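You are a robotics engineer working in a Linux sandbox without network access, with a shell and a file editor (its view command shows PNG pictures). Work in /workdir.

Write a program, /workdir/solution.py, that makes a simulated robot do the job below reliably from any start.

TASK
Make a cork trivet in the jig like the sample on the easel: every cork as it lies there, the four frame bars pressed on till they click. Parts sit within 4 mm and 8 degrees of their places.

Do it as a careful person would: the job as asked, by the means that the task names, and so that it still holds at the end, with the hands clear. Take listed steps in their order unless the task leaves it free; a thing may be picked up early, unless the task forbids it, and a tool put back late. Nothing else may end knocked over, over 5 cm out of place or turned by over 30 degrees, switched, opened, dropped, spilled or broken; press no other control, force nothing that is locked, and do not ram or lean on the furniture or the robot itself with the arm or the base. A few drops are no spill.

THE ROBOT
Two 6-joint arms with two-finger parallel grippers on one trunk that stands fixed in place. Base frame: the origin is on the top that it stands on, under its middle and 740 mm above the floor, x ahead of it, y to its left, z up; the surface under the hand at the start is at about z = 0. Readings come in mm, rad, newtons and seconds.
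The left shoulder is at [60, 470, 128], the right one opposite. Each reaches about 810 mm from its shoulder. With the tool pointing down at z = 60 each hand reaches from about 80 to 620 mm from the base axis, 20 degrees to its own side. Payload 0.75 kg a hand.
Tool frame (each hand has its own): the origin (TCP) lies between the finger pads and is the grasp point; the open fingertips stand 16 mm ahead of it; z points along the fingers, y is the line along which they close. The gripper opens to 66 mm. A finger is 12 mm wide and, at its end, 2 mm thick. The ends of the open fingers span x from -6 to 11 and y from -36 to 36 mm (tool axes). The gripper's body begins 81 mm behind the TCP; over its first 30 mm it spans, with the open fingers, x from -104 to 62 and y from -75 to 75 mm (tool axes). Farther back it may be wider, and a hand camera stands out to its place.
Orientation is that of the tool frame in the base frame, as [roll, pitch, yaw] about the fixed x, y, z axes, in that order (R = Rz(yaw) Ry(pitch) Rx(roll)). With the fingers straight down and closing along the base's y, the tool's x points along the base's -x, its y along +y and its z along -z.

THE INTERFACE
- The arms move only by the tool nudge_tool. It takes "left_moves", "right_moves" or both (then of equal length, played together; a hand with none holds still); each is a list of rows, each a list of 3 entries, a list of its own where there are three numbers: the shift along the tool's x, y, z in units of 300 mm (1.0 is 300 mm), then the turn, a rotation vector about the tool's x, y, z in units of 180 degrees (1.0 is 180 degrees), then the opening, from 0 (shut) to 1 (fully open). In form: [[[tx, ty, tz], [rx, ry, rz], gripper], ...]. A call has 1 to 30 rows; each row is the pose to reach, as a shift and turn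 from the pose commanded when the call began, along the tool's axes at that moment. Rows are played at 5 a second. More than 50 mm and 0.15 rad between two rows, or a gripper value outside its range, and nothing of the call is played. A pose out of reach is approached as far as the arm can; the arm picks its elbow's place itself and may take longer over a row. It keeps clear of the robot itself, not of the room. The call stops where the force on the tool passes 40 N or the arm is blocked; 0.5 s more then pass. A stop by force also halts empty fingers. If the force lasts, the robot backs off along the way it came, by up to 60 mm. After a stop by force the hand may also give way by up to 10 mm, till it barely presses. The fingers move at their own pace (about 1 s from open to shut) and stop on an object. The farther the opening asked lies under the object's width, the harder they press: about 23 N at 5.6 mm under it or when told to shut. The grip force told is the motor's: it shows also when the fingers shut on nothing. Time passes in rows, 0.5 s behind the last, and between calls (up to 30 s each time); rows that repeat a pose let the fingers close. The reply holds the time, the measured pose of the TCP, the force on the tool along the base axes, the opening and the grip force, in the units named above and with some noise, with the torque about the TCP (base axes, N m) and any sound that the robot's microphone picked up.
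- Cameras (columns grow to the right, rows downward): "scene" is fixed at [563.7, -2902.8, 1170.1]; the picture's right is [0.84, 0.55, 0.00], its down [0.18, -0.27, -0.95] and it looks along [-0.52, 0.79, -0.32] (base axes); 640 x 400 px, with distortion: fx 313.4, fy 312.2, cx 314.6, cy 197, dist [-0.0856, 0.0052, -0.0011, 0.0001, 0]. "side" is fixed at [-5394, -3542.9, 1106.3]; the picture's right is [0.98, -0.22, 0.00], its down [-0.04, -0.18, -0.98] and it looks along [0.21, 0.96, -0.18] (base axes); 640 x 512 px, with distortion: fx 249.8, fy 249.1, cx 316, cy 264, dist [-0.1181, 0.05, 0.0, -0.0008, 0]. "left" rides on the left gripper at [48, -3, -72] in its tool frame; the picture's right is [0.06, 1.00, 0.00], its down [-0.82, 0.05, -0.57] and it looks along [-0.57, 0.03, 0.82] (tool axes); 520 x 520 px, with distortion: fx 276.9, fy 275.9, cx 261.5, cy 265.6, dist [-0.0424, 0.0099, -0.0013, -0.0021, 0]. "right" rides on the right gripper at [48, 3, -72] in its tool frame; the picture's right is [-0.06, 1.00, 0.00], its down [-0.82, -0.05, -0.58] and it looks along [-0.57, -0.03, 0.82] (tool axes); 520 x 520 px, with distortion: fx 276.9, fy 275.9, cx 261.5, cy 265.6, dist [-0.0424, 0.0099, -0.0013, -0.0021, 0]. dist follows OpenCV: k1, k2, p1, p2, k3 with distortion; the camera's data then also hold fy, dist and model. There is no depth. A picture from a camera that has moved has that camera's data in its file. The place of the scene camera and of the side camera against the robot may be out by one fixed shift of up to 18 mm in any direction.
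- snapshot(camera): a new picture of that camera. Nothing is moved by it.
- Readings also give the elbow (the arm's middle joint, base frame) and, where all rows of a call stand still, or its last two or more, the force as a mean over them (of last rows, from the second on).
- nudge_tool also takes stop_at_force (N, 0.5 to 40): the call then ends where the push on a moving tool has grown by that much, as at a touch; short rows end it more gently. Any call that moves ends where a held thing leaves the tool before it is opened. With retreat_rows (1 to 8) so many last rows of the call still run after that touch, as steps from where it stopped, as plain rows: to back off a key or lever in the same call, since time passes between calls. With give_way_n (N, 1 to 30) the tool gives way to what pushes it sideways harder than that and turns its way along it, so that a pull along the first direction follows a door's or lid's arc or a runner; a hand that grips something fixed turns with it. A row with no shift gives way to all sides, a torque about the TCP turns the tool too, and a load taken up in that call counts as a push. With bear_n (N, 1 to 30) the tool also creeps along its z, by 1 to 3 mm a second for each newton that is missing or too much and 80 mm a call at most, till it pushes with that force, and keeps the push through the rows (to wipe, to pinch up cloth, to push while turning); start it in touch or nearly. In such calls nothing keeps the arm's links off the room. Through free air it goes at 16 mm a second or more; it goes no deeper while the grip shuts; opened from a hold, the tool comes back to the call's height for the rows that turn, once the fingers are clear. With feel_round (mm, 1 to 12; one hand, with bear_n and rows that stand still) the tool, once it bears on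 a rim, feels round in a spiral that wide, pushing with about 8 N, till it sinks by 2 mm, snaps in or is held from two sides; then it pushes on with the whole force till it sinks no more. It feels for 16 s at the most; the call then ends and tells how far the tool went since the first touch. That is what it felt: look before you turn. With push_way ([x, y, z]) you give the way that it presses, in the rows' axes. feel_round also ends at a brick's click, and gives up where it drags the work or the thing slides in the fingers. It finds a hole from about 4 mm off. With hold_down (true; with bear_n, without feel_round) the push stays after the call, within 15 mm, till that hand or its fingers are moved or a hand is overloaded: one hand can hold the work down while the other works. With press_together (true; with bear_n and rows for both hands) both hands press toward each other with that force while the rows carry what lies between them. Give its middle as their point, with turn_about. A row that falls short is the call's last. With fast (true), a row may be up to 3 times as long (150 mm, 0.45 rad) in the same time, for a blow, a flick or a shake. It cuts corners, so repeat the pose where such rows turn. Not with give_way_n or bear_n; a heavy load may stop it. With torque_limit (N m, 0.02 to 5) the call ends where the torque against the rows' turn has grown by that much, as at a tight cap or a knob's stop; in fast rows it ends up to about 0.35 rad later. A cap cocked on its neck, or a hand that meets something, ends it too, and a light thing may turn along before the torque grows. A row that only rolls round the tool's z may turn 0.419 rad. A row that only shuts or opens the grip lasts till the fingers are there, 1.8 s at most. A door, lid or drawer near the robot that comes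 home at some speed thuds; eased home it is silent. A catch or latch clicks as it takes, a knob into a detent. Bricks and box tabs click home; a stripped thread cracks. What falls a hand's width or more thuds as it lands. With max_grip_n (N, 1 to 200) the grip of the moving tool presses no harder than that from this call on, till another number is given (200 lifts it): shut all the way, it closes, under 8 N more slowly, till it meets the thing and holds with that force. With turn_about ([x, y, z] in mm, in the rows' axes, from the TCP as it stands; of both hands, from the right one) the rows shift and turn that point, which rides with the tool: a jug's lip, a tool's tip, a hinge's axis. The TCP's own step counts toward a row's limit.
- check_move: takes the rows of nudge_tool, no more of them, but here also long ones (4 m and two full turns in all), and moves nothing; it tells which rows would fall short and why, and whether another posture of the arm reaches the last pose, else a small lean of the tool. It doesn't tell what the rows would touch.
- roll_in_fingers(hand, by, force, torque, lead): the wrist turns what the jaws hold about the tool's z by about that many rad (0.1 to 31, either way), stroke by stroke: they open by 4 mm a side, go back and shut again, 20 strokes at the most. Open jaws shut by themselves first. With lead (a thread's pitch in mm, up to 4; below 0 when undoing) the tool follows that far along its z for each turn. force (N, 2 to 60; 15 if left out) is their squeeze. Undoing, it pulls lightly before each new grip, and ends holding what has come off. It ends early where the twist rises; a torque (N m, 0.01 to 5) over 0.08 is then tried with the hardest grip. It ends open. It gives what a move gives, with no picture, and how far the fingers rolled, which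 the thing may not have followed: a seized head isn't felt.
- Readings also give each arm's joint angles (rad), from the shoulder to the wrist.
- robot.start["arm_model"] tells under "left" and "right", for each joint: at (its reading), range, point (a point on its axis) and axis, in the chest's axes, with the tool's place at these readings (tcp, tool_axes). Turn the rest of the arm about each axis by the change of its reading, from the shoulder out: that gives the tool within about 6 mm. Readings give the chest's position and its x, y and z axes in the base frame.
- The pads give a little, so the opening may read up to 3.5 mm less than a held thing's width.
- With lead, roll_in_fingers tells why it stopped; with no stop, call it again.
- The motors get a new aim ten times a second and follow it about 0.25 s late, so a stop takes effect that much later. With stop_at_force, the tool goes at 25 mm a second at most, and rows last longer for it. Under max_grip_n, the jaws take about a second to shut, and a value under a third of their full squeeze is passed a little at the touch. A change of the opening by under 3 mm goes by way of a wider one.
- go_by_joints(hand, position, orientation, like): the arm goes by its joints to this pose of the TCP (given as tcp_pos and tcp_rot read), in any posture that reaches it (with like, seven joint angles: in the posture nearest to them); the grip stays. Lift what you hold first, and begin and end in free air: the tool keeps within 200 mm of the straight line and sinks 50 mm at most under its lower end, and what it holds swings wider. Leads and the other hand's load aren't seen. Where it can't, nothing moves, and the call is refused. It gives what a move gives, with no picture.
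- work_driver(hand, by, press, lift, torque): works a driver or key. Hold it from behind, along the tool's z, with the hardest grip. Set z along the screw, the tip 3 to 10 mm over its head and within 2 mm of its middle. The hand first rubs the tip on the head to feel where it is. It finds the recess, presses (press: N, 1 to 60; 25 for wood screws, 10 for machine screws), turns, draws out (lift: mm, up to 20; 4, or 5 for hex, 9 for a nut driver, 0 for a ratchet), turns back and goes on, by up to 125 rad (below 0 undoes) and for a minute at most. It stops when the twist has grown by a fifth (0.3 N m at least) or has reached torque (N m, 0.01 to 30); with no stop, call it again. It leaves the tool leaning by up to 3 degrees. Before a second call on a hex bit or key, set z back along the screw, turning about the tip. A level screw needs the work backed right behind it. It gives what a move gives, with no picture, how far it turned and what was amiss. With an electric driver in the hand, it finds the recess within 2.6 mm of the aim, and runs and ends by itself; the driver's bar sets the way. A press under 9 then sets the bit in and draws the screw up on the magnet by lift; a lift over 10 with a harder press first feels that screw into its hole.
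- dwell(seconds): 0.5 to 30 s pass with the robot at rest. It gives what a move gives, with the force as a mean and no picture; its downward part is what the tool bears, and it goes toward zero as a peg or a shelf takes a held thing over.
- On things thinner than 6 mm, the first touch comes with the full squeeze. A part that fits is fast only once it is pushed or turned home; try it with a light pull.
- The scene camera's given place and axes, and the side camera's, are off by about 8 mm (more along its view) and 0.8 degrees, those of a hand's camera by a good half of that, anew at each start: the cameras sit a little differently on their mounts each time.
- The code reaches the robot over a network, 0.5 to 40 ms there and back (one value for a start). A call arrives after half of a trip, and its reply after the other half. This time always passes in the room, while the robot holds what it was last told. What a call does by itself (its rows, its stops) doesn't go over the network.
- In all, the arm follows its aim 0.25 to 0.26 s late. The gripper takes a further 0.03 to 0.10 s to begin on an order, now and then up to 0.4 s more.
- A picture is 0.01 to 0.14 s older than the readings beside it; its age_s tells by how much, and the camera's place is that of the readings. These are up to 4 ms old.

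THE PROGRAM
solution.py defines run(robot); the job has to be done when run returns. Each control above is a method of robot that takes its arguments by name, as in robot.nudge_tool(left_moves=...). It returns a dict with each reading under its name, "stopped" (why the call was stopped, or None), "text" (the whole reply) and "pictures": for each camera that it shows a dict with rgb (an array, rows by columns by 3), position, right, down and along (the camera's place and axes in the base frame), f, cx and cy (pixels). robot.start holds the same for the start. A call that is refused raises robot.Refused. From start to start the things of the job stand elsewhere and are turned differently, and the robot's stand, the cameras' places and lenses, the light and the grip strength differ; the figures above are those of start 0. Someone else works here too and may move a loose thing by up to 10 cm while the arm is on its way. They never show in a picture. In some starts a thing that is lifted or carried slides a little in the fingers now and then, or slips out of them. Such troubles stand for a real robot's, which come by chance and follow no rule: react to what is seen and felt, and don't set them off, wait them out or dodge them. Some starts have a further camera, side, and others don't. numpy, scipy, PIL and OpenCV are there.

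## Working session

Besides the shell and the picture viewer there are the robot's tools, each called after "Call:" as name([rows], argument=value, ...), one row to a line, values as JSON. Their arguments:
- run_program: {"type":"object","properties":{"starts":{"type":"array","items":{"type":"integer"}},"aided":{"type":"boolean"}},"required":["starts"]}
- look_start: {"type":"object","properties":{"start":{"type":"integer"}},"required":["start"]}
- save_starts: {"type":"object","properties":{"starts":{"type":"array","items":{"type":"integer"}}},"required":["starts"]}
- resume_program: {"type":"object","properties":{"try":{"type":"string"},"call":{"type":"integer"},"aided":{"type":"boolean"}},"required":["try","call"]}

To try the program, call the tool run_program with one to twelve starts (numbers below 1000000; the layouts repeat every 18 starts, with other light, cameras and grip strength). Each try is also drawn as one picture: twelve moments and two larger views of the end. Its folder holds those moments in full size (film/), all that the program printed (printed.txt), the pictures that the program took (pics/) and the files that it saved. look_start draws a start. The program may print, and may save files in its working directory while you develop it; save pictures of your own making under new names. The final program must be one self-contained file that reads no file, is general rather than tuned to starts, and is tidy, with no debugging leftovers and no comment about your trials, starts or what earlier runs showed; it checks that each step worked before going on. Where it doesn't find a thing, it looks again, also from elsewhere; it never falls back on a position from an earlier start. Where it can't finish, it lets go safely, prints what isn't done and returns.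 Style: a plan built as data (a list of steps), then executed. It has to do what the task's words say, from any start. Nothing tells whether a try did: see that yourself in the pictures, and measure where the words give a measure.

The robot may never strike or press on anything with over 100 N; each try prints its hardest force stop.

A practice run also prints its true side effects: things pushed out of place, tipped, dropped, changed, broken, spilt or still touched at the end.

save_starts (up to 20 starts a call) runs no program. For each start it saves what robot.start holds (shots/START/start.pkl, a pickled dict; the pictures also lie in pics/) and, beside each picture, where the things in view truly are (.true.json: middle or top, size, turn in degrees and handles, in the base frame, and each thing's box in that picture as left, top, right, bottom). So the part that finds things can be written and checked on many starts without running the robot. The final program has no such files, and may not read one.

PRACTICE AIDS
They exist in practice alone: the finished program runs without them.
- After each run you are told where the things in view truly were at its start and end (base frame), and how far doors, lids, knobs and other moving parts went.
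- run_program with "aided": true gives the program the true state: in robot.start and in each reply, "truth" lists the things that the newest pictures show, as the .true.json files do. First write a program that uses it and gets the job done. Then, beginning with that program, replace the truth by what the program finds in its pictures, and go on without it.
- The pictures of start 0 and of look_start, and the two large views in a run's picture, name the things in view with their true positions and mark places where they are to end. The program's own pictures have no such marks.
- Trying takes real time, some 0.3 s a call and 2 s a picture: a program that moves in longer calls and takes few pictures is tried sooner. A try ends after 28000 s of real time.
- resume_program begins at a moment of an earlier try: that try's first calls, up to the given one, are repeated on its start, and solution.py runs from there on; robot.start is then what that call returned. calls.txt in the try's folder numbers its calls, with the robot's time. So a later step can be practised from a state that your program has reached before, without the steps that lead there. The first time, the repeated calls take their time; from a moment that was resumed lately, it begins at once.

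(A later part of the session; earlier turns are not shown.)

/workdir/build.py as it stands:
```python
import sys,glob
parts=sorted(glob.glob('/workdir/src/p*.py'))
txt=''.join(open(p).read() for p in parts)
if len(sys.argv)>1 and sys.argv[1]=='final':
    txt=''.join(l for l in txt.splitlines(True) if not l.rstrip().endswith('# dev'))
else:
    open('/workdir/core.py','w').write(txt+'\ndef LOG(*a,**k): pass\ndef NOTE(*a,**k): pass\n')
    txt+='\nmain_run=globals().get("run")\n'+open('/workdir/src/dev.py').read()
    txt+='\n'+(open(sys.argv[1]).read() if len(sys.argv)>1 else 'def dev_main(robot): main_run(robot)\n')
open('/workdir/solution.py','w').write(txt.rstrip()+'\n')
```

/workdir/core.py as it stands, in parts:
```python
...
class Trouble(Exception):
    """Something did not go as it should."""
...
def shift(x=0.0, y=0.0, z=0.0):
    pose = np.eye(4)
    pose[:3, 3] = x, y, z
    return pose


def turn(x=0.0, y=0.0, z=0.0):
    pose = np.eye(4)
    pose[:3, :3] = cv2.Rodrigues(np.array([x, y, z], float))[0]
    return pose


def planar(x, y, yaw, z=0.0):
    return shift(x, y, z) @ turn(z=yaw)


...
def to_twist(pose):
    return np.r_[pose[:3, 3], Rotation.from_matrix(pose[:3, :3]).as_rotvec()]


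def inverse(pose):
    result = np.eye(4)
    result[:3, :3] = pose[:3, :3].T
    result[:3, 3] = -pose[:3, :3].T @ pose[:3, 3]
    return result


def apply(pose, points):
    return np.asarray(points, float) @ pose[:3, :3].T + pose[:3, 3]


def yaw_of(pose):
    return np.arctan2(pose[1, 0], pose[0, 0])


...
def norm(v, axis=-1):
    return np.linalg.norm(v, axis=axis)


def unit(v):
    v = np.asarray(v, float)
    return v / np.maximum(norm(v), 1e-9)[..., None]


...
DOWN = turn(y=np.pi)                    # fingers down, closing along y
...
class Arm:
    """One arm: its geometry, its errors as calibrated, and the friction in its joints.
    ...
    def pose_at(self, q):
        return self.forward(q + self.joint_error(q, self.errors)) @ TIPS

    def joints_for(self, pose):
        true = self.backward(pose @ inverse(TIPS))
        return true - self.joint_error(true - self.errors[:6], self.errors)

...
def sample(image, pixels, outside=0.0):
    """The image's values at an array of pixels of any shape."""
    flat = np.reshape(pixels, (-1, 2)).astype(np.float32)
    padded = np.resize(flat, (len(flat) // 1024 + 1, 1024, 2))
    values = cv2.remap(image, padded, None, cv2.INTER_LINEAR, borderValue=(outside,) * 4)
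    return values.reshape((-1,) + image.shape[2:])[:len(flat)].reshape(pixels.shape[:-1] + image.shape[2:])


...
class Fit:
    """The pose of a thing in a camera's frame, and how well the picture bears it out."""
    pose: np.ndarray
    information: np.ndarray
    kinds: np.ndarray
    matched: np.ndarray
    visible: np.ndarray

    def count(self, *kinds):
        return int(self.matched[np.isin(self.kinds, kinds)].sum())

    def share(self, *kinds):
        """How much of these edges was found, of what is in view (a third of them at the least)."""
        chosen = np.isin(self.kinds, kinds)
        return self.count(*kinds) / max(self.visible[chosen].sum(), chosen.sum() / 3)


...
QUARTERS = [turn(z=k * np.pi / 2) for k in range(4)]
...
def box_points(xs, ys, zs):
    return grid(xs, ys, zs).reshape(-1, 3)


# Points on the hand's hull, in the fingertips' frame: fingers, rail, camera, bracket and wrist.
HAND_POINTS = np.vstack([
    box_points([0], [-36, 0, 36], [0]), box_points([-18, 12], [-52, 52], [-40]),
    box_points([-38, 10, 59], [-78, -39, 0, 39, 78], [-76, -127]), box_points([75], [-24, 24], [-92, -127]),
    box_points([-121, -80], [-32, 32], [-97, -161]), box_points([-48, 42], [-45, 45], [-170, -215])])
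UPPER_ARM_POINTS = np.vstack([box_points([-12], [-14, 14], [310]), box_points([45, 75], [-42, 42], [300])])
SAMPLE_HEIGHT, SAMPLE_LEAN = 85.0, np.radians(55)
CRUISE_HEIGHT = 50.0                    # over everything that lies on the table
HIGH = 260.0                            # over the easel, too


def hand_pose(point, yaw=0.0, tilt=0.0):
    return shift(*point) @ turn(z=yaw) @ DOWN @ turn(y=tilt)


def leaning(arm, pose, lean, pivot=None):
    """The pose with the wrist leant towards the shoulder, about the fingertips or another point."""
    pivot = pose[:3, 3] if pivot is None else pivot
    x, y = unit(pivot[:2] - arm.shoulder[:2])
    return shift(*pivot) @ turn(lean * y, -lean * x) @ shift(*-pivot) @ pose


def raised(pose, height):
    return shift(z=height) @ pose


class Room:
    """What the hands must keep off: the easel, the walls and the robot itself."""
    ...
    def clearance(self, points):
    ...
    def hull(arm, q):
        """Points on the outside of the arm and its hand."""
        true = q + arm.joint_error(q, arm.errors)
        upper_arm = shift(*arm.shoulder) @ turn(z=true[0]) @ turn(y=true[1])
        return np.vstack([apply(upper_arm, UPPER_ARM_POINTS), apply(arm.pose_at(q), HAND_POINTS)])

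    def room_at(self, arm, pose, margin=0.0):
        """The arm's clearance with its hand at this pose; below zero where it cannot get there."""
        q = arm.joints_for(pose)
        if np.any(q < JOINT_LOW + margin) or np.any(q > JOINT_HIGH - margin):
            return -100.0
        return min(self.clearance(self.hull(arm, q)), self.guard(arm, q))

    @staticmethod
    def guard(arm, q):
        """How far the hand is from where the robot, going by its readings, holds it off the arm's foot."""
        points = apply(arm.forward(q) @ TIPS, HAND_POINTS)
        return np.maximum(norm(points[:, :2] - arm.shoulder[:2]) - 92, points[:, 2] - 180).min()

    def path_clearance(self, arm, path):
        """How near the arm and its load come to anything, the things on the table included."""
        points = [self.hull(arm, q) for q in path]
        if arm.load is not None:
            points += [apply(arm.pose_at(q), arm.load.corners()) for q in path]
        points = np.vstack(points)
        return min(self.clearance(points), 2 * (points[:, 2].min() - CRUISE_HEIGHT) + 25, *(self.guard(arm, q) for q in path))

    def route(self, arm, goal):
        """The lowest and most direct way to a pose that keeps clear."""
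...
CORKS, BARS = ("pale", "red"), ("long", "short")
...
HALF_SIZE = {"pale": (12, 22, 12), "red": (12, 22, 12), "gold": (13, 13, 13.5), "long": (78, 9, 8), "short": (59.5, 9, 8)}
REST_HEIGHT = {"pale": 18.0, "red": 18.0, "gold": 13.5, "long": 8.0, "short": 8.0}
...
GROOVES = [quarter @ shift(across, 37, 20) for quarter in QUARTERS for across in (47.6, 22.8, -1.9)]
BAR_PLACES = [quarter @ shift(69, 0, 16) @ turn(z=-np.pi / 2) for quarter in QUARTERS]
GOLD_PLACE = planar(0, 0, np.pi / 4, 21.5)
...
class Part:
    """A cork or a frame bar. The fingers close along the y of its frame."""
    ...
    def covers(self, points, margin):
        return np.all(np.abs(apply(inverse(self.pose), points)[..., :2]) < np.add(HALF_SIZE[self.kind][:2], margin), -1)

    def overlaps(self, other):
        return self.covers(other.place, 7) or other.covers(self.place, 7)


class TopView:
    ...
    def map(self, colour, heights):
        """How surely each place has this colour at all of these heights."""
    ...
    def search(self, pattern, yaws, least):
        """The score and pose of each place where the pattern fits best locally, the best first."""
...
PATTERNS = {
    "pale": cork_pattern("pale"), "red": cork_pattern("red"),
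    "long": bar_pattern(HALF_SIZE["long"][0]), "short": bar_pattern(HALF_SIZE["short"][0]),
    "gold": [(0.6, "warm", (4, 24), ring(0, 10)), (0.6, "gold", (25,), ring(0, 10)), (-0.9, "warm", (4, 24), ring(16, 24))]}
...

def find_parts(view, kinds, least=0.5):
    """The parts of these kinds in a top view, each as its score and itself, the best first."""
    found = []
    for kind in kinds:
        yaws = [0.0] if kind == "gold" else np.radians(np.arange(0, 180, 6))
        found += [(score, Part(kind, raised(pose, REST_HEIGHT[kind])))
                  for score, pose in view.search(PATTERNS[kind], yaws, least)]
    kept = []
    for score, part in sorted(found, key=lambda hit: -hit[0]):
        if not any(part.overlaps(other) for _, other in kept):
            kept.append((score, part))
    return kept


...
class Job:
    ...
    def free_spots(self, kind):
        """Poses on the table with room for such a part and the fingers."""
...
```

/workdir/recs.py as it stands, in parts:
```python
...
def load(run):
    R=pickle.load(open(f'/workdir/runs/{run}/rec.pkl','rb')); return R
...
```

```bash
cd /workdir; cat > src/p8_plans.py <<'E'
# ---------------------------------------------------------------------------- choosing grips

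HOVER = 48.0
TILTS = (0, 0.15, -0.15, 0.3, -0.3, 0.45, -0.45, 0.6, -0.6)
HALF_TURNS = (np.eye(4), turn(z=np.pi))
# A bar is held near its top and off its middle, where a cork's round side leaves room for a finger.
BAR_GRIP = shift(-30, 0, 2.5)
AWKWARD = 2.0


@dataclass
class Move:
    """How one arm takes a part to a goal: the hand's pose on the part, and the part's pose at the end."""
    cost: float
    arm: Arm
    part: Part
    grip: np.ndarray
    goal: np.ndarray
    final: bool

    @property
    def taking(self):
        return self.part.pose @ self.grip


def alike(kind, pose, turns):
    """The poses in which a part looks the same as in this one."""
    rolls = TILTS if kind in CORKS else (0,)
    return [pose @ spin @ turn(y=roll) for spin in turns for roll in rolls]


def ways_to_lie(kind, pose):
    return alike(kind, pose, [turn(z=k * np.pi / 8) for k in range(16)] if kind == "gold" else HALF_TURNS)


def ways_to_sit(kind, pose):
    return alike(kind, pose, QUARTERS if kind == "gold" else HALF_TURNS if kind in CORKS else HALF_TURNS[:1])


def grips(kind, final):
    """The fingertips' poses in a part's frame."""
    if kind in CORKS:
        return [DOWN @ shift(z=3)]
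    places = [shift(z=4)] if kind == "gold" else [BAR_GRIP] if final else [shift(x) for x in (0, -30, 30)]
    return [place @ DOWN @ turn(y=tilt) for place in places for tilt in TILTS]


def angle_between(a, b):
    return norm(to_twist(inverse(a) @ b)[3:])


class Planner:
    """Finds the arm and the grip for a move, and a spot to stop at where one move will not do."""

    def __init__(self, room, loose):
        self.room, self.loose = room, loose
        self.failures = []              # the arms and poses at which something went wrong

    def effort(self, arm, pose):
        """How awkward it is to come down on this pose of the hand; infinite where it cannot be done."""
        room = self.room.room_at(arm, pose, 0.02)
        if room > 6:
            room = min(room, self.room.room_at(arm, raised(pose, HOVER), 0.02))
        if room <= 6:
            return np.inf
        q = arm.joints_for(pose)
        failures = sum(arm is other and norm((pose - failed)[:2, 3]) < 20 and angle_between(pose, failed) < 0.25
                       for other, failed in self.failures)
        return 4 * (1 + pose[2, 2]) + max(0, 1 - room / 25) + 1.5 * max(0, 1 - q[2]) + 0.03 * abs(q[5]) + 0.7 * failures

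    def crowding(self, part, hand):
        """How many other parts lie where the fingers would come down."""
        fingers = apply(hand, box_points([-6, 6], np.array([-1, 1]) * (part.width / 2 + 7), [0]))
        return sum(other is not part and other.covers(fingers, 1).any() for other in self.loose)

    def easiest(self, arm, poses, grip, part=None):
        """The least effort over these poses of a part, and the pose that has it."""
        efforts = [self.effort(arm, pose @ grip) for pose in poses]
        if part is not None:
            efforts = [effort + (np.isfinite(effort) and 3 * self.crowding(part, pose @ grip))
                       for effort, pose in zip(efforts, poses)]
        return min(efforts), poses[int(np.argmin(efforts))]

    def direct(self, part, goal, final, arms=None):
        """The best single move, or None."""
        goals = ways_to_sit(part.kind, goal) if final else alike(part.kind, goal, HALF_TURNS)
        moves = []
        for arm, grip in itertools.product(arms or self.room.arms, grips(part.kind, final)):
            to_put, sitting = self.easiest(arm, goals, grip)
            if np.isfinite(to_put):
                to_take, lying = self.easiest(arm, ways_to_lie(part.kind, part.pose), grip, part)
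                spin = inverse(part.pose) @ lying
                moves.append(Move(to_take + to_put, arm, part, spin @ grip, sitting @ inverse(spin), final))
        return min((move for move in moves if np.isfinite(move.cost)), key=lambda move: move.cost, default=None)

    def fetch(self, part, spot, arms):
        """A move to a spot on the table, with the hand leaning sideways if the part is far out."""
        move, grip = self.direct(part, spot, False, arms), grips(part.kind, False)[0]
        for lean, arm, spin in itertools.product((0.12, -0.12, 0.24, -0.24, 0.36, 0.48), arms, HALF_TURNS):
            if move is not None:
                break
            hand = leaning(arm, part.pose @ spin @ grip, lean)
            to_put, sitting = self.easiest(arm, alike(part.kind, spot, HALF_TURNS), grip)
            cost = self.effort(arm, hand) + to_put
            if np.isfinite(cost):
                move = Move(cost, arm, part, inverse(part.pose) @ hand, sitting @ spin, False)
        return move

    def first_move(self, part, goal, free_spots):
        """The move that takes a part to its goal or, failing that, to a spot from which it can get there."""
        move = self.direct(part, goal, True)
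        if move is not None and move.cost < AWKWARD:
            return move
        takers = [arm for arm in self.room.arms if norm(arm.shoulder[:2] - part.place[:2]) < 690]
        putters = [arm for arm in self.room.arms
                   if any(np.isfinite(self.easiest(arm, ways_to_sit(part.kind, goal), grip)[0])
                          for grip in grips(part.kind, True))]

        def awkwardness(spot):
            reach = [min(abs(norm(arm.shoulder[:2] - spot[:2, 3]) - 420) for arm in arms) for arms in (takers, putters)]
            return 3 * max(reach) + norm(spot[:2, 3] - part.place[:2]) + norm(spot[:2, 3] - goal[:2, 3])

        options = [] if move is None else [(move.cost - 1.0, move)]
        for spot in sorted(free_spots(part.kind), key=awkwardness)[:200] if takers and putters else []:
            if min(self.effort(arm, spot @ half @ DOWN) for arm in putters for half in HALF_TURNS) < 1:
                onward = self.direct(Part(part.kind, spot), goal, True, putters)
                first = onward and self.fetch(part, spot, takers)
                if first:
                    options.append((first.cost + onward.cost, first))
                if len(options) >= 5:
                    break
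        return min(options, key=lambda option: option[0], default=(0, None))[1]

    def pressing(self, point, active):
        """The arm and the pose with which to press on a point."""
        poses = [hand_pose(point, k * np.pi / 6, tilt) for k in range(12) for tilt in TILTS[:5]]
        costs = {(arm, k): self.effort(arm, pose) + (0.1 * angle_between(arm.pose, pose) if arm is active else 1)
                 for arm in self.room.arms for k, pose in enumerate(poses)}
        arm, k = min(costs, key=costs.get)
        if np.isinf(costs[arm, k]):
            raise Trouble("neither arm can press there")
        return arm, poses[k]


E
python - <<'E'
import re
p='/workdir/src/p5_room.py'; t=open(p).read()
t=t.replace('''# Points on the hand's hull, in the fingertips' frame: fingers, rail, camera, bracket and wrist.
HAND_POINTS = np.vstack([
    box_points([0], [-36, 0, 36], [0]), box_points([-18, 12], [-52, 52], [-40]),
    box_points([-38, 10, 59], [-78, -39, 0, 39, 78], [-76, -127]), box_points([75], [-24, 24], [-92, -127]),
    box_points([-121, -80], [-32, 32], [-97, -161]), box_points([-48, 42], [-45, 45], [-170, -215])])
''','''# Points on the hand's hull, in the fingertips' frame: rail, camera, bracket and wrist, then the fingers.
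BODY_POINTS = np.vstack([
    box_points([-38, 10, 59], [-78, -39, 0, 39, 78], [-76, -127]), box_points([75], [-24, 24], [-92, -127]),
    box_points([-121, -80], [-32, 32], [-97, -161]), box_points([-48, 42], [-45, 45], [-170, -215])])
HAND_POINTS = np.vstack([BODY_POINTS, box_points([0], [-36, 0, 36], [0]), box_points([-18, 12], [-52, 52], [-40])])
''')
t=t.replace('''        return min(self.clearance(self.hull(arm, q)), self.guard(arm, q))
''','''        over_parts = 2 * (apply(pose, BODY_POINTS)[:, 2].min() - TALLEST_PART)
        return min(self.clearance(self.hull(arm, q)), self.guard(arm, q), over_parts)
''')
t=t.replace('''CRUISE_HEIGHT = 50.0                    # over everything that lies on the table
HIGH = 260.0                            # over the easel, too
''','''TALLEST_PART, CRUISE_HEIGHT = 35.0, 50.0
''')
open(p,'w').write(t)
p='/workdir/src/p6_search.py'; t=open(p).read()
t=t.replace('''    pose: np.ndarray

    @property
    def place(self):
        return self.pose[:3, 3]
''','''    pose: np.ndarray
    score: float = 1.0                  # how well the pictures bear it out

    @property
    def place(self):
        return self.pose[:3, 3]

    @property
    def width(self):
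        return 2 * HALF_SIZE[self.kind][1]
''')
t=t.replace('''def find_parts(view, kinds, least=0.5):
    """The parts of these kinds in a top view, each as its score and itself, the best first."""
    found = []
    for kind in kinds:
        yaws = [0.0] if kind == "gold" else np.radians(np.arange(0, 180, 6))
        found += [(score, Part(kind, raised(pose, REST_HEIGHT[kind])))
                  for score, pose in view.search(PATTERNS[kind], yaws, least)]
    kept = []
    for score, part in sorted(found, key=lambda hit: -hit[0]):
        if not any(part.overlaps(other) for _, other in kept):
            kept.append((score, part))
    return kept
''','''def find_parts(view, least):
    """The parts in a top view that score at least this much, the best first."""
    found, kept = [], []
    for kind, pattern in PATTERNS.items():
        yaws = [0.0] if kind == "gold" else np.radians(np.arange(0, 180, 6))
        found += [Part(kind, raised(pose, REST_HEIGHT[kind]), score) for score, pose in view.search(pattern, yaws, least)]
    for part in sorted(found, key=lambda part: -part.score):
        if not any(part.overlaps(other) for other in kept):
            kept.append(part)
    return kept
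''')
open(p,'w').write(t)
E
cat > t7.py <<'E'
# offline test of planner and routes with ideal arms
import pickle, sys, time, numpy as np, core
from core import *
np.set_printoptions(precision=2,suppress=True,linewidth=200)
S=pickle.load(open('scenes.pkl','rb'))
class Fake:
    Refused=Exception
class IArm(Arm):
    qq=None
    @property
    def q(self): return Arm.q.fget(self) if self.qq is None else self.qq
def scene(k):
    s=S[k]; rb=Fake(); rb.start=s['start']
    arms=[IArm(rb,h) for h in ('left','right')]
    for a,e in zip(arms,s['errors']): a.errors=e
    room=Room(arms); room.easel=s['easel']; room.walls=s['walls']
    parts=[Part(kind,pose) for sc,kind,pose in s['parts'] if sc>0.55]
    return s,arms,room,parts
def spots(s,loose):
    def f(kind):
        dist=cv2.distanceTransform((s['table']>0.6).astype(np.uint8),cv2.DIST_L2,3)*3
        x,y,z=HALF_SIZE[kind]; outline=box_points(np.linspace(-x,x,5),[-y,y],[0])
        sp=[planar(*p,z) for p in box_points(range(60,520,24),range(-400,401,24),np.arange(6)*np.pi/6)]
        cells=(np.array([apply(p,outline) for p in sp])-s['places'][0,0])[...,1::-1]/3
        return [p for p,g in zip(sp,sample(dist,cells).min(1)) if g>24]
    return f
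def go(room,a,pose):
    path=room.route(a,pose); c=room.path_clearance(a,path); a.qq=path[-1]
    return c,len(path),max(a.pose_at(q)[2,3] for q in path)
if __name__=='__main__':
  for k in (map(int,sys.argv[1:]) if sys.argv[1:] else S):
    s,arms,room,parts=scene(k); pl=Planner(room,parts); out=''; t0=time.time(); worst=99; top=0
    for a in arms: a.qq=a.joints_for(hand_pose((330,a.outward*400,280)))
    steps=[('red' if r==1 else 'pale',GROOVES[3*q+r]) for r in (1,0,2) for q in range(4)]+[('gold',GOLD_PLACE)]+[(BARS[q%2],BAR_PLACES[q]) for q in (1,3,0,2)]
    active=None
    for kind,g in steps:
        goal=s['board']@g
        for n in range(3):
            part=min((p for p in parts if p.kind==kind),key=lambda p:norm(p.place-goal[:3,3]))
            m=pl.first_move(part,goal,spots(s,parts))
            if m is None: out+=f' {kind[0]}NONE{part.place[:2].round()}'; parts.remove(part); break
            a=m.arm
            try:
                if active not in (None,a): go(room,active,hand_pose((330,active.outward*400,280)))
                active=a
                c1=go(room,a,raised(m.taking,HOVER)); a.load=Part(kind,inverse(m.grip))
                c2=go(room,a,raised(m.goal@m.grip,HOVER)); worst=min(worst,c1[0],c2[0]); top=max(top,c2[2])
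            except Trouble as e: out+=' NOWAY'
            a.load=None; parts.remove(part)
            if m.cost>0.5 or not m.final or kind in BARS: out+=f" {kind[0]}{a.side[0].upper()}{m.cost:.1f}"+('' if m.final else f'>({m.goal[0,3]:.0f},{m.goal[1,3]:.0f})')
            if m.final:
                if kind in BARS:
                    b,pose=pl.pressing(apply(goal,[0,0,8]),a); out+=f'[{b.side[0]}{pl.effort(b,pose):.1f}]'
                break
            parts.append(Part(kind,planar(*m.goal[:2,3],yaw_of(m.goal),HALF_SIZE[kind][2])))
    print(k,out,f'clear {worst:.0f} top {top:.0f} {time.time()-t0:.0f}s',flush=True)
E
python build.py; python t7.py
```

```text
0  pL0.7 pL0.6 pL1.3 sR0.0[r0.1] sR1.0>(396,-208) sR0.1[r0.1] lL0.4[l0.2] lL0.2[l0.1] clear 13 top 129 3s
1  rR0.7 sR0.8>(132,80) sL0.0[l0.0] sR0.2[r0.1] lL0.4[l0.0] lL0.1[l0.1] clear 8 top 93 3s
2  rR1.0 sL1.8[l0.0] sR0.1[r0.1] lL0.6[l0.1] lL0.1[l0.1] clear 20 top 93 2s
3  rL1.1 pL0.7 pL0.6 sL0.7[l0.0] sR0.3[r0.1] lL0.4[l0.1] lL0.1[l0.1] clear 19 top 99 2s
4  rR0.1>(156,-40) rR0.5 sR0.0>(204,-64) sL0.1[l0.0] sR0.1[r0.1] lL1.1[l0.1] lL0.7[l0.1] clear 15 top 92 4s
5  rL1.0 sR0.1>(180,8) sL0.0[l0.0] sR0.1[r0.1] lL0.1[l0.0] lL0.1[l0.1] clear 21 top 99 3s
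6  rR0.1>(180,-16) sR0.0>(180,56) sL0.0[l0.0] sR0.1[r0.1] lL0.3[l0.0] lL0.1[l0.1] clear 19 top 92 4s
7  rL1.2 gR0.6 sR0.7>(180,8) sL0.0[l0.0] sR0.3[r0.1] lL0.6[l0.1] lL0.1[l0.1] clear 21 top 137 3s
8  pL1.0 sR0.3[r0.1] sR0.8[r0.1] lL0.0[l0.0] lL0.1[l0.1] clear 16 top 92 3s
9  rR0.0>(180,56) gR1.1 sR0.1>(180,8) sL0.0[l0.0] sR0.1[r0.1] lNONE[574. 232.] lL0.1[l0.1] clear 19 top 92 4s
10  pL0.7 pL0.6 pL0.1>(180,8) sR0.1[r0.1] sR0.1[r0.1] lL1.3>(396,152) lL0.8[l0.3] lL0.2[l0.1] clear 7 top 127 4s
11  pL0.7 pL0.6 pL0.1>(180,8) sR0.4[r0.1] sR0.1[r0.1] lL1.0[l0.4] lL0.2[l0.1] clear 19 top 137 3s
12  NOWAY gR1.4 sR0.1[r0.1] sR0.1[r0.1] lL0.5[l0.1] NOWAY lL1.4>(60,-184) lR0.5[r0.1] clear 9 top 197 9s
13  rR0.0>(180,8) gR0.5 sR0.0>(180,56) sL0.0[l0.0] sR0.1[r0.1] lL0.0[l0.0] lL0.1[l0.1] clear 21 top 98 5s
14  sR0.7[r0.2] sR0.1[r0.1] lL0.1[l0.0] lL0.8[l0.1] clear 19 top 91 3s
15  rR0.0>(180,56) sR0.0>(180,-16) sL0.0[l0.0] sR0.1[r0.1] lL0.0[l0.0] lL0.2>(180,56) lR0.0[r0.1] clear 20 top 81 5s
16  gR0.7 sR0.6>(180,8) sL0.0[l0.0] sR0.3[r0.1] lL1.6[l0.1] lL0.1[l0.1] clear 7 top 136 3s
17  pL0.9 sR0.8>(348,-160) sR0.3[r0.1] sR0.1[r0.1] lL0.1[l0.1] lL0.1[l0.1] clear 9 top 92 4s
```

```bash
cd /workdir; cat > src/p8_plans.py <<'E'
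# ---------------------------------------------------------------------------- choosing grips

HOVER = 48.0
TILTS = (0, 0.15, -0.15, 0.3, -0.3, 0.45, -0.45, 0.6, -0.6)
LEANS = (0, 0.12, -0.12, 0.24, -0.24, 0.36, -0.36)
HALF_TURNS = (np.eye(4), turn(z=np.pi))
# A bar is held near its top and off its middle, where a cork's round side leaves room for a finger.
BAR_GRIP = shift(-30, 0, 2.5)
FINGER_ROOM = 11.0                      # by this much the fingers open wider than the part they take
AWKWARD = 2.0


@dataclass
class Move:
    """How one arm takes a part to a goal: the hand's pose on the part, and the part's pose at the end."""
    cost: float
    arm: Arm
    part: Part
    grip: np.ndarray
    goal: np.ndarray
    final: bool

    @property
    def taking(self):
        return self.part.pose @ self.grip


def alike(kind, pose, turns):
    """The poses in which a part looks the same as in this one."""
    rolls = TILTS if kind in CORKS else (0,)
    return [pose @ spin @ turn(y=roll) for spin in turns for roll in rolls]


def ways_to_lie(kind, pose):
    return alike(kind, pose, [turn(z=k * np.pi / 6) for k in range(12)] if kind == "gold" else HALF_TURNS)


def ways_to_sit(kind, pose):
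    return alike(kind, pose, QUARTERS if kind == "gold" else HALF_TURNS if kind in CORKS else HALF_TURNS[:1])


def grips(kind):
    """The fingertips' poses in a part's frame; those that serve on the board come first."""
    if kind in CORKS:
        return [DOWN @ shift(z=3)]
    places = [shift(z=4)] if kind == "gold" else [BAR_GRIP, shift(z=2.5)]
    return [place @ DOWN @ turn(y=tilt) for place in places for tilt in TILTS]


def angle_between(a, b):
    return norm(to_twist(inverse(a) @ b)[3:])


class Planner:
    """Finds the arm and the grip for a move, and a spot to stop at where one move will not do.

    Ways to take or to put a part are dicts: for an arm and the number of a grip, they give
    the effort, the part's pose and the hand's.
    """

    def __init__(self, room, loose):
        self.room, self.loose = room, loose
        self.failures = []              # the arms and poses at which something went wrong

    def effort(self, arm, pose):
        """How awkward it is to come down on this pose of the hand; infinite where it cannot be done."""
        room = self.room.room_at(arm, pose, 0.02)
        if room > 6:
            room = min(room, self.room.room_at(arm, raised(pose, HOVER), 0.02))
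        if room <= 6:
            return np.inf
        q = arm.joints_for(pose)
        failures = sum(arm is other and norm((pose - failed)[:2, 3]) < 20 and angle_between(pose, failed) < 0.25
                       for other, failed in self.failures)
        return 4 * (1 + pose[2, 2]) + max(0, 1 - room / 25) + 1.5 * max(0, 1 - q[2]) + 0.03 * abs(q[5]) + 0.7 * failures

    def effort_to_take(self, arm, part, hand):
        """The effort of a pose at which the open fingers must also miss the table and the other parts."""
        fingers = apply(hand, box_points([-5, 5], np.array([-0.5, 0.5]) * (part.width + FINGER_ROOM + 4), [0]))
        effort = self.effort(arm, hand) if fingers[:, 2].min() > 1.5 else np.inf
        if np.isfinite(effort):
            effort += 3 * sum(other is not part and other.covers(fingers, 1).any() for other in self.loose)
        return effort

    def takes(self, part, keys, leans=LEANS):
        """The ways to take a part. Where the hand must lean sideways, the pads square the part up."""
        ways, holds = {}, grips(part.kind)
        for (arm, k), lean in itertools.product(keys, leans):
            if ways.get((arm, k), [np.inf])[0] > 0.5 + 3 * abs(lean):
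                for pose in ways_to_lie(part.kind, part.pose):
                    hand = pose @ holds[k] @ turn(x=lean)
                    effort = self.effort_to_take(arm, part, hand) + 3 * abs(lean)
                    if effort < ways.get((arm, k), [np.inf])[0]:
                        ways[arm, k] = effort, pose, hand
        return ways

    def puts(self, kind, poses, keys):
        ways, holds = {}, grips(kind)
        for (arm, k), pose in itertools.product(keys, poses):
            effort = self.effort(arm, pose @ holds[k])
            if effort < ways.get((arm, k), [np.inf])[0]:
                ways[arm, k] = effort, pose, pose @ holds[k]
        return ways

    @staticmethod
    def join(part, takes, puts, final):
        """The best move from these ways to take and to put, or None."""
        moves = []
        for key in [key for key in takes if key in puts]:
            (to_take, lying, hand), (to_put, sitting, _) = takes[key], puts[key]
            moves.append(Move(to_take + to_put, key[0], part, inverse(part.pose) @ hand,
                              sitting @ inverse(lying) @ part.pose, final))
        return min(moves, key=lambda move: move.cost, default=None)

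    def first_move(self, part, goal, free_spots):
        """The move that takes a part to its goal or, failing that, to a spot from which it can get there."""
        kind = part.kind
        keys = list(itertools.product(self.room.arms, range(len(grips(kind)))))
        puts = self.puts(kind, ways_to_sit(kind, goal), [(arm, k) for arm, k in keys if k < len(TILTS)])
        move = self.join(part, self.takes(part, puts), puts, True)
        if move is not None and move.cost < AWKWARD:
            return move
        takes = self.takes(part, keys)

        def awkwardness(spot):
            reach = [min(abs(norm(arm.shoulder[:2] - spot[:2, 3]) - 420) for arm, _ in ways) for ways in (takes, puts)]
            return 3 * max(reach) + norm(spot[:2, 3] - part.place[:2]) + norm(spot[:2, 3] - goal[:2, 3])

        options = [] if move is None else [(move.cost - 1.0, move)]
        for spot in sorted(free_spots(kind), key=awkwardness)[:400] if takes and puts else []:
            there = Part(kind, spot)
            onward = self.join(there, self.takes(there, puts, [0]), puts, True)
            first = onward and self.join(part, takes, self.puts(kind, alike(kind, spot, HALF_TURNS), takes), False)
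            if first:
                options.append((first.cost + onward.cost, first))
            if len(options) >= 8:
                break
        return min(options, key=lambda option: option[0], default=(0, None))[1]

    def pressing(self, point, active):
        """The arm and the pose with which to press on a point."""
        poses = [hand_pose(point, k * np.pi / 6, tilt) for k in range(12) for tilt in TILTS[:5]]
        costs = {(arm, k): self.effort(arm, pose) + (0.1 * angle_between(arm.pose, pose) if arm is active else 1)
                 for arm in self.room.arms for k, pose in enumerate(poses)}
        arm, k = min(costs, key=costs.get)
        if np.isinf(costs[arm, k]):
            raise Trouble("neither arm can press there")
        return arm, poses[k]


E
sed -i 's/a.load=Part(kind,inverse(m.grip))/a.load=Part(kind,squared(inverse(m.grip)))/; s/c2=go(room,a,raised(m.goal@m.grip,HOVER))/c2=go(room,a,raised(m.goal@inverse(a.load.pose),HOVER))/; s/out+=. NOWAY./out+=f" NOWAY({a.side},{a.load is not None},{part.place[:2].round()})"/' t7.py
python - <<'E'
p='/workdir/src/p8_plans.py'; t=open(p).read()
t=t.replace('''def angle_between(a, b):''','''def squared(pose):
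    """A part's pose in the fingertips' frame once the flat pads have turned and centred it."""
    across = pose[:3, 1] * np.sign(pose[1, 1])
    pose = turn(*unit(np.cross(across, [0, 1, 0])) * np.arccos(min(across[1], 1))) @ pose
    return shift(y=-pose[1, 3]) @ pose


def angle_between(a, b):''')
open(p,'w').write(t)
E
python build.py; python t7.py
```

```text
0  pL0.7 pL0.6 pL1.3 sR0.0[r0.1] sR2.0>(372,-208) sR0.1[r0.1] lL0.4[l0.2] lL0.2[l0.1] clear 13 top 129 4s
1  rR0.7 sR0.5>(108,56) sL0.6[l0.0] sR0.2[r0.1] lL0.4[l0.0] lL0.1[l0.1] clear 13 top 197 5s
2  rL0.9 sL1.7[l0.0] sR0.1[r0.1] lL0.6[l0.1] lL0.1[l0.1] clear 21 top 99 3s
3  rL1.0 pL0.7 pL0.6 sL0.6[l0.0] sR0.3[r0.1] lL0.4[l0.1] lL0.1[l0.1] clear 19 top 99 2s
4  rR0.6>(132,-16) rL0.6 rR0.5 sR0.0>(156,-40) sL0.1[l0.0] sR0.1[r0.1] lL1.1[l0.1] lL0.7[l0.1] clear 15 top 92 5s
5  rL0.9 sR0.1>(180,8) sL0.0[l0.0] sR0.1[r0.1] lL0.1[l0.0] lL0.1[l0.1] clear 19 top 92 4s
6  rR0.1>(180,-16) sL1.5[l0.0] sR0.1[r0.1] lL0.3[l0.0] lL0.1[l0.1] clear 14 top 92 4s
7  rL1.1 NOWAY(right,True,[ 439. -191.]) gR0.6 sR0.6>(180,8) sL0.0[l0.0] sR0.3[r0.1] lL0.6[l0.1] lL0.1[l0.1] clear 21 top 137 4s
8  pL1.0 sR0.3[r0.1] sR0.8[r0.1] lL0.0[l0.0] lL0.1[l0.1] clear 16 top 92 3s
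9  rR0.1>(180,8) NOWAY(right,True,[466. -71.]) gR1.0 sR0.1>(180,8) sL0.0[l0.0] sR0.1[r0.1] lNONE[574. 232.] lL0.1[l0.1] clear 21 top 92 5s
10  pL0.7 pL0.6 pL0.1>(180,8) sR0.1[r0.1] sR0.1[r0.1] lL1.9[l0.3] lL0.2[l0.1] clear 6 top 92 3s
11  pL0.7 pL0.6 pL0.1>(180,8) sR0.4[r0.1] sR0.1[r0.1] lL1.0[l0.4] lL0.2[l0.1] clear 19 top 137 3s
12  NOWAY(right,True,[  76. -340.]) gR1.4 sR0.1[r0.1] sR0.1[r0.1] lL0.5[l0.1] NOWAY(left,True,[400. 365.]) lL1.4>(60,-184) lR0.5[r0.1] clear 9 top 197 11s
13  rR0.0>(180,8) gR0.5 sL0.9[l0.0] sR0.1[r0.1] lL0.0[l0.0] lL0.1[l0.1] clear 17 top 97 3s
14  sR0.7[r0.2] sR0.1[r0.1] lL0.1[l0.0] lL0.8[l0.1] clear 19 top 91 3s
15  rL1.3 sR0.0>(156,-16) sL0.0[l0.0] sR0.1[r0.1] lL0.0[l0.0] lL1.1[l0.1] clear 16 top 128 4s
16  NOWAY(right,True,[ 208. -343.]) gR0.7 sR0.6>(180,8) sL0.0[l0.0] sR0.3[r0.1] lL1.6[l0.1] lL0.1[l0.1] clear 7 top 136 3s
17  pL0.9 sR1.5[r0.1] sR0.1[r0.1] lL0.1[l0.1] lL0.1[l0.1] clear 16 top 92 3s
```

```bash
cd /workdir; python - <<'E'
p='/workdir/src/p8_plans.py'; t=open(p).read()
a=t.index('def squared(pose):'); b=t.index('def angle_between')
t=t[:a]+t[b:]
t=t.replace('''    """How one arm takes a part to a goal: the hand's pose on the part, and the part's pose at the end."""
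    cost: float
    arm: Arm
    part: Part
    grip: np.ndarray
    goal: np.ndarray
    final: bool
''','''    """How one arm takes a part to a goal."""
    cost: float
    arm: Arm
    part: Part
    grip: np.ndarray                    # the fingertips' pose on the part as it lies
    held: np.ndarray                    # the part's pose in the fingers once they are shut
    goal: np.ndarray
    final: bool
''')
t=t.replace('''    Ways to take or to put a part are dicts: for an arm and the number of a grip, they give
    the effort, the part's pose and the hand's.
''','''    Ways to take or to put a part are dicts: for an arm and the number of a grip, they give
    the least effort and the hand's pose that has it.
''')
t=t.replace("ways[arm, k] = effort, pose, hand\n","ways[arm, k] = effort, hand\n").replace("ways[arm, k] = effort, pose, pose @ holds[k]","ways[arm, k] = effort, pose @ holds[k]")
t=t.replace('''        for key in [key for key in takes if key in puts]:
            (to_take, lying, hand), (to_put, sitting, _) = takes[key], puts[key]
            moves.append(Move(to_take + to_put, key[0], part, inverse(part.pose) @ hand,
                              sitting @ inverse(lying) @ part.pose, final))
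''','''        for arm, k in [key for key in takes if key in puts]:
            (to_take, taking), (to_put, putting), held = takes[arm, k], puts[arm, k], inverse(grips(part.kind)[k])
            moves.append(Move(to_take + to_put, arm, part, inverse(part.pose) @ taking, held, putting @ held, final))
''')
open(p,'w').write(t)
E
sed -i 's/squared(inverse(m.grip))/m.held/' t7.py
python build.py; python t7.py 7 9 12 16; cat > q9.py <<'E'
from t7 import *
s,arms,room,parts=scene(9); pl=Planner(room,parts); a=arms[0]
part=[p for p in parts if p.kind=='long' and p.place[0]>550][0]
print(part.place,np.degrees(yaw_of(part.pose)),room.walls,room.easel[:3,3],a.errors)
for h in HALF_TURNS:
  for x in (-30,0,30):
    for lean in (0,.24,-.24,.36,-.36):
        row=[]
        for tilt in (-.6,-.3,0,.3,.6):
            hand=part.pose@h@shift(x,0,2.5)@DOWN@turn(y=tilt)@turn(x=lean); q=a.joints_for(hand)
            row.append(f"{room.room_at(a,hand,.02):5.0f}/{room.room_at(a,raised(hand,48),.02):4.0f} q2={q[2]:.2f} q5={q[5]:5.2f} c={room.clearance(room.hull(a,q)):4.0f}")
        print(x,lean,' | '.join(row))
E
python q9.py
```

```text
7  rL1.1 gR0.6 sR0.6>(180,8) sL0.0[l0.0] sR0.3[r0.1] lL0.6[l0.1] lL0.1[l0.1] clear 21 top 137 4s
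9  rR0.1>(180,8) gR1.0 sR0.1>(180,8) sL0.0[l0.0] sR0.1[r0.1] lNONE[574. 232.] lL0.1[l0.1] clear 21 top 99 4s
12  NOWAY(right,True,[  76. -340.]) gR1.4 sR0.1[r0.1] sR0.1[r0.1] lL0.5[l0.1] NOWAY(left,True,[400. 365.]) lL1.4>(60,-184) lR0.5[r0.1] clear 9 top 197 11s
16  gR0.7 sR0.6>(180,8) sL0.0[l0.0] sR0.3[r0.1] lL1.6[l0.1] lL0.1[l0.1] clear 7 top 136 4s
[574.   232.32   8.  ] 168.0 [(array([1, 0]), np.float64(765.6533258136587)), (array([0, 1]), np.float64(674.317122927485))] [510.  60.   0.] [-0.01  0.01 -0.01  0.02 -0.02 -0.01 -0.   -0.   -0.    0.37 -0.99  0.43 -0.01  0.    0.  ]
-30 0  -100/-100 q2=0.21 q5= 2.93 c=   5 |  -100/-100 q2=0.21 q5= 2.95 c=   1 |  -100/-100 q2=0.48 q5= 2.94 c=  -8 |    -7/  -7 q2=1.17 q5= 2.88 c=  -7 |   -26/ -12 q2=1.53 q5= 2.63 c= -12
-30 0.24  -100/-100 q2=0.21 q5= 3.03 c=  -9 |  -100/-100 q2=0.21 q5= 2.97 c= -16 |  -100/-100 q2=0.21 q5= 2.90 c= -24 |   -32/ -32 q2=1.05 q5= 2.66 c= -32 |   -43/ -20 q2=1.43 q5= 2.25 c= -35
-30 -0.24  -100/-100 q2=0.21 q5= 2.84 c=  18 |  -100/-100 q2=0.21 q5= 2.93 c=  16 |  -100/-100 q2=0.66 q5= 3.05 c=   7 |  -100/-100 q2=1.23 q5=-3.11 c=  14 |   -43/-100 q2=1.57 q5=-2.90 c=  10
-30 0.36  -100/-100 q2=0.21 q5= 3.09 c= -14 |  -100/-100 q2=0.21 q5= 2.99 c= -22 |  -100/-100 q2=0.21 q5= 2.89 c= -32 |   -44/ -42 q2=0.97 q5= 2.58 c= -44 |   -54/ -30 q2=1.35 q5= 2.16 c= -38
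-30 -0.36  -100/-100 q2=0.21 q5= 2.80 c=  23 |  -100/-100 q2=0.21 q5= 2.92 c=  23 |  -100/-100 q2=0.71 q5= 3.11 c=  18 |  -100/-100 q2=1.24 q5=-2.95 c=  17 |   -54/  22 q2=1.57 q5=-2.54 c=  22
0 0  -100/-100 q2=0.21 q5= 2.92 c=   0 |  -100/-100 q2=0.21 q5= 2.93 c=  -3 |  -100/-100 q2=0.89 q5= 2.93 c=  -5 |   -11/ -11 q2=1.36 q5= 2.85 c= -11 |   -26/  -4 q2=1.68 q5= 2.54 c=  -4
0 0.24  -100/-100 q2=0.21 q5= 3.02 c= -14 |  -100/-100 q2=0.21 q5= 2.96 c= -22 |   -32/-100 q2=0.75 q5= 2.83 c= -32 |   -29/ -21 q2=1.26 q5= 2.60 c= -29 |   -43/ -22 q2=1.58 q5= 2.15 c= -27
0 -0.24  -100/-100 q2=0.21 q5= 2.83 c=  16 |  -100/-100 q2=0.21 q5= 2.92 c=  13 |  -100/-100 q2=0.98 q5= 3.08 c=  14 |  -100/-100 q2=1.41 q5=-3.09 c=   9 |   -43/-100 q2=1.72 q5=-2.84 c=  18
0 0.36  -100/-100 q2=0.21 q5= 3.08 c= -20 |  -100/-100 q2=0.21 q5= 2.98 c= -29 |  -100/-100 q2=0.66 q5= 2.80 c= -44 |   -36/ -28 q2=1.19 q5= 2.51 c= -36 |   -54/ -29 q2=1.51 q5= 2.07 c= -40
0 -0.36  -100/-100 q2=0.21 q5= 2.80 c=  21 |  -100/-100 q2=0.21 q5= 2.92 c=  21 |  -100/-100 q2=1.01 q5=-3.12 c=  19 |    12/-100 q2=1.42 q5=-2.91 c=  21 |   -54/  30 q2=1.72 q5=-2.44 c=  30
30 0  -100/-100 q2=0.21 q5= 2.91 c=  -4 |  -100/-100 q2=0.42 q5= 2.93 c=  -7 |   -10/ -10 q2=1.13 q5= 2.92 c= -10 |    -4/  -4 q2=1.52 q5= 2.82 c=  -4 |   -26/   4 q2=1.81 q5= 2.43 c=   4
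30 0.24  -100/-100 q2=0.21 q5= 3.01 c= -20 |  -100/-100 q2=0.21 q5= 2.95 c= -29 |   -25/ -25 q2=1.03 q5= 2.78 c= -25 |   -28/ -20 q2=1.43 q5= 2.54 c= -28 |   -43/ -15 q2=1.71 q5= 2.05 c= -15
30 -0.24  -100/-100 q2=0.21 q5= 2.83 c=  13 |  -100/-100 q2=0.65 q5= 2.98 c=  11 |  -100/-100 q2=1.21 q5= 3.10 c=   9 |  -100/-100 q2=1.57 q5=-3.07 c=  17 |   -43/-100 q2=1.86 q5=-2.77 c=  26
30 0.36  -100/-100 q2=0.21 q5= 3.06 c= -27 |  -100/-100 q2=0.21 q5= 2.96 c= -36 |   -36/ -29 q2=0.97 q5= 2.73 c= -36 |   -41/ -27 q2=1.37 q5= 2.45 c= -41 |   -54/ -22 q2=1.65 q5= 1.97 c= -23
30 -0.36  -100/-100 q2=0.21 q5= 2.79 c=  19 |  -100/-100 q2=0.73 q5= 3.02 c=  16 |  -100/-100 q2=1.23 q5=-3.08 c=  21 |    12/-100 q2=1.58 q5=-2.87 c=  29 |   -54/  38 q2=1.86 q5=-2.32 c=  38
-30 0     8/   8 q2=1.78 q5=-0.68 c=   8 |     2/   2 q2=1.48 q5=-0.31 c=   2 |    -5/  -5 q2=1.08 q5=-0.22 c=  -5 |  -100/-100 q2=0.21 q5=-0.22 c=  -9 |  -100/-100 q2=0.21 q5=-0.23 c=   3
-30 0.24   -24/  30 q2=1.83 q5= 0.34 c=  30 |    22/  22 q2=1.54 q5= 0.06 c=  22 |    15/  15 q2=1.16 q5=-0.05 c=  15 |  -100/-100 q2=0.54 q5=-0.18 c=   8 |  -100/-100 q2=0.21 q5=-0.31 c=  19
-30 -0.24   -24/ -10 q2=1.69 q5=-1.06 c= -10 |   -23/ -15 q2=1.39 q5=-0.58 c= -23 |   -32/ -32 q2=0.97 q5=-0.35 c= -32 |  -100/-100 q2=0.21 q5=-0.19 c= -28 |  -100/-100 q2=0.21 q5=-0.13 c= -13
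-30 0.36   -44/  42 q2=1.83 q5= 0.78 c=  42 |    -0/  34 q2=1.55 q5= 0.26 c=  34 |    26/  26 q2=1.19 q5= 0.05 c=  26 |  -100/-100 q2=0.64 q5=-0.14 c=  19 |  -100/-100 q2=0.21 q5=-0.34 c=  25
-30 -0.36   -44/ -18 q2=1.62 q5=-1.14 c= -18 |   -36/ -22 q2=1.33 q5=-0.68 c= -36 |   -43/ -38 q2=0.91 q5=-0.40 c= -43 |  -100/-100 q2=0.21 q5=-0.17 c= -38 |  -100/-100 q2=0.21 q5=-0.08 c= -20
0 0     0/   0 q2=1.65 q5=-0.58 c=   0 |    -6/  -6 q2=1.31 q5=-0.28 c=  -6 |   -10/-100 q2=0.82 q5=-0.21 c= -10 |  -100/-100 q2=0.21 q5=-0.20 c=  -4 |  -100/-100 q2=0.21 q5=-0.22 c=   7
0 0.24   -24/  22 q2=1.69 q5= 0.28 c=  22 |    15/  15 q2=1.37 q5= 0.05 c=  15 |     7/   7 q2=0.92 q5=-0.07 c=   7 |  -100/-100 q2=0.21 q5=-0.22 c=   8 |  -100/-100 q2=0.21 q5=-0.30 c=  22
0 -0.24   -24/ -18 q2=1.55 q5=-0.96 c= -22 |   -31/ -27 q2=1.21 q5=-0.53 c= -31 |  -100/-100 q2=0.66 q5=-0.30 c= -27 |  -100/-100 q2=0.21 q5=-0.18 c= -24 |  -100/-100 q2=0.21 q5=-0.12 c=  -8
0 0.36   -44/  34 q2=1.69 q5= 0.67 c=  34 |    -0/  26 q2=1.38 q5= 0.22 c=  26 |    18/  18 q2=0.95 q5= 0.01 c=  18 |  -100/-100 q2=0.21 q5=-0.22 c=  16 |  -100/-100 q2=0.21 q5=-0.34 c=  27
0 -0.36   -44/ -25 q2=1.48 q5=-1.05 c= -36 |   -43/ -35 q2=1.14 q5=-0.61 c= -43 |  -100/-100 q2=0.55 q5=-0.32 c= -38 |  -100/-100 q2=0.21 q5=-0.16 c= -33 |  -100/-100 q2=0.21 q5=-0.07 c= -13
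30 0    -7/  -7 q2=1.50 q5=-0.49 c=  -7 |   -10/  -6 q2=1.12 q5=-0.26 c= -10 |  -100/-100 q2=0.21 q5=-0.20 c=  -7 |  -100/-100 q2=0.21 q5=-0.19 c=  -0 |  -100/-100 q2=0.21 q5=-0.21 c=  11
30 0.24   -24/  15 q2=1.54 q5= 0.23 c=  15 |     7/   7 q2=1.18 q5= 0.03 c=   7 |  -100/-100 q2=0.54 q5=-0.10 c=  12 |  -100/-100 q2=0.21 q5=-0.21 c=  11 |  -100/-100 q2=0.21 q5=-0.30 c=  25
30 -0.24   -30/ -26 q2=1.39 q5=-0.87 c= -30 |   -27/ -22 q2=1.00 q5=-0.47 c= -27 |  -100/-100 q2=0.21 q5=-0.24 c= -28 |  -100/-100 q2=0.21 q5=-0.17 c= -19 |  -100/-100 q2=0.21 q5=-0.11 c=  -2
30 0.36   -44/  27 q2=1.54 q5= 0.57 c=  27 |    -0/  18 q2=1.19 q5= 0.18 c=  18 |  -100/-100 q2=0.61 q5=-0.04 c=  23 |  -100/-100 q2=0.21 q5=-0.21 c=  18 |  -100/-100 q2=0.21 q5=-0.33 c=  29
30 -0.36   -44/ -36 q2=1.32 q5=-0.96 c= -44 |   -39/ -30 q2=0.92 q5=-0.54 c= -39 |  -100/-100 q2=0.21 q5=-0.25 c= -36 |  -100/-100 q2=0.21 q5=-0.15 c= -26 |  -100/-100 q2=0.21 q5=-0.05 c=  -7
```

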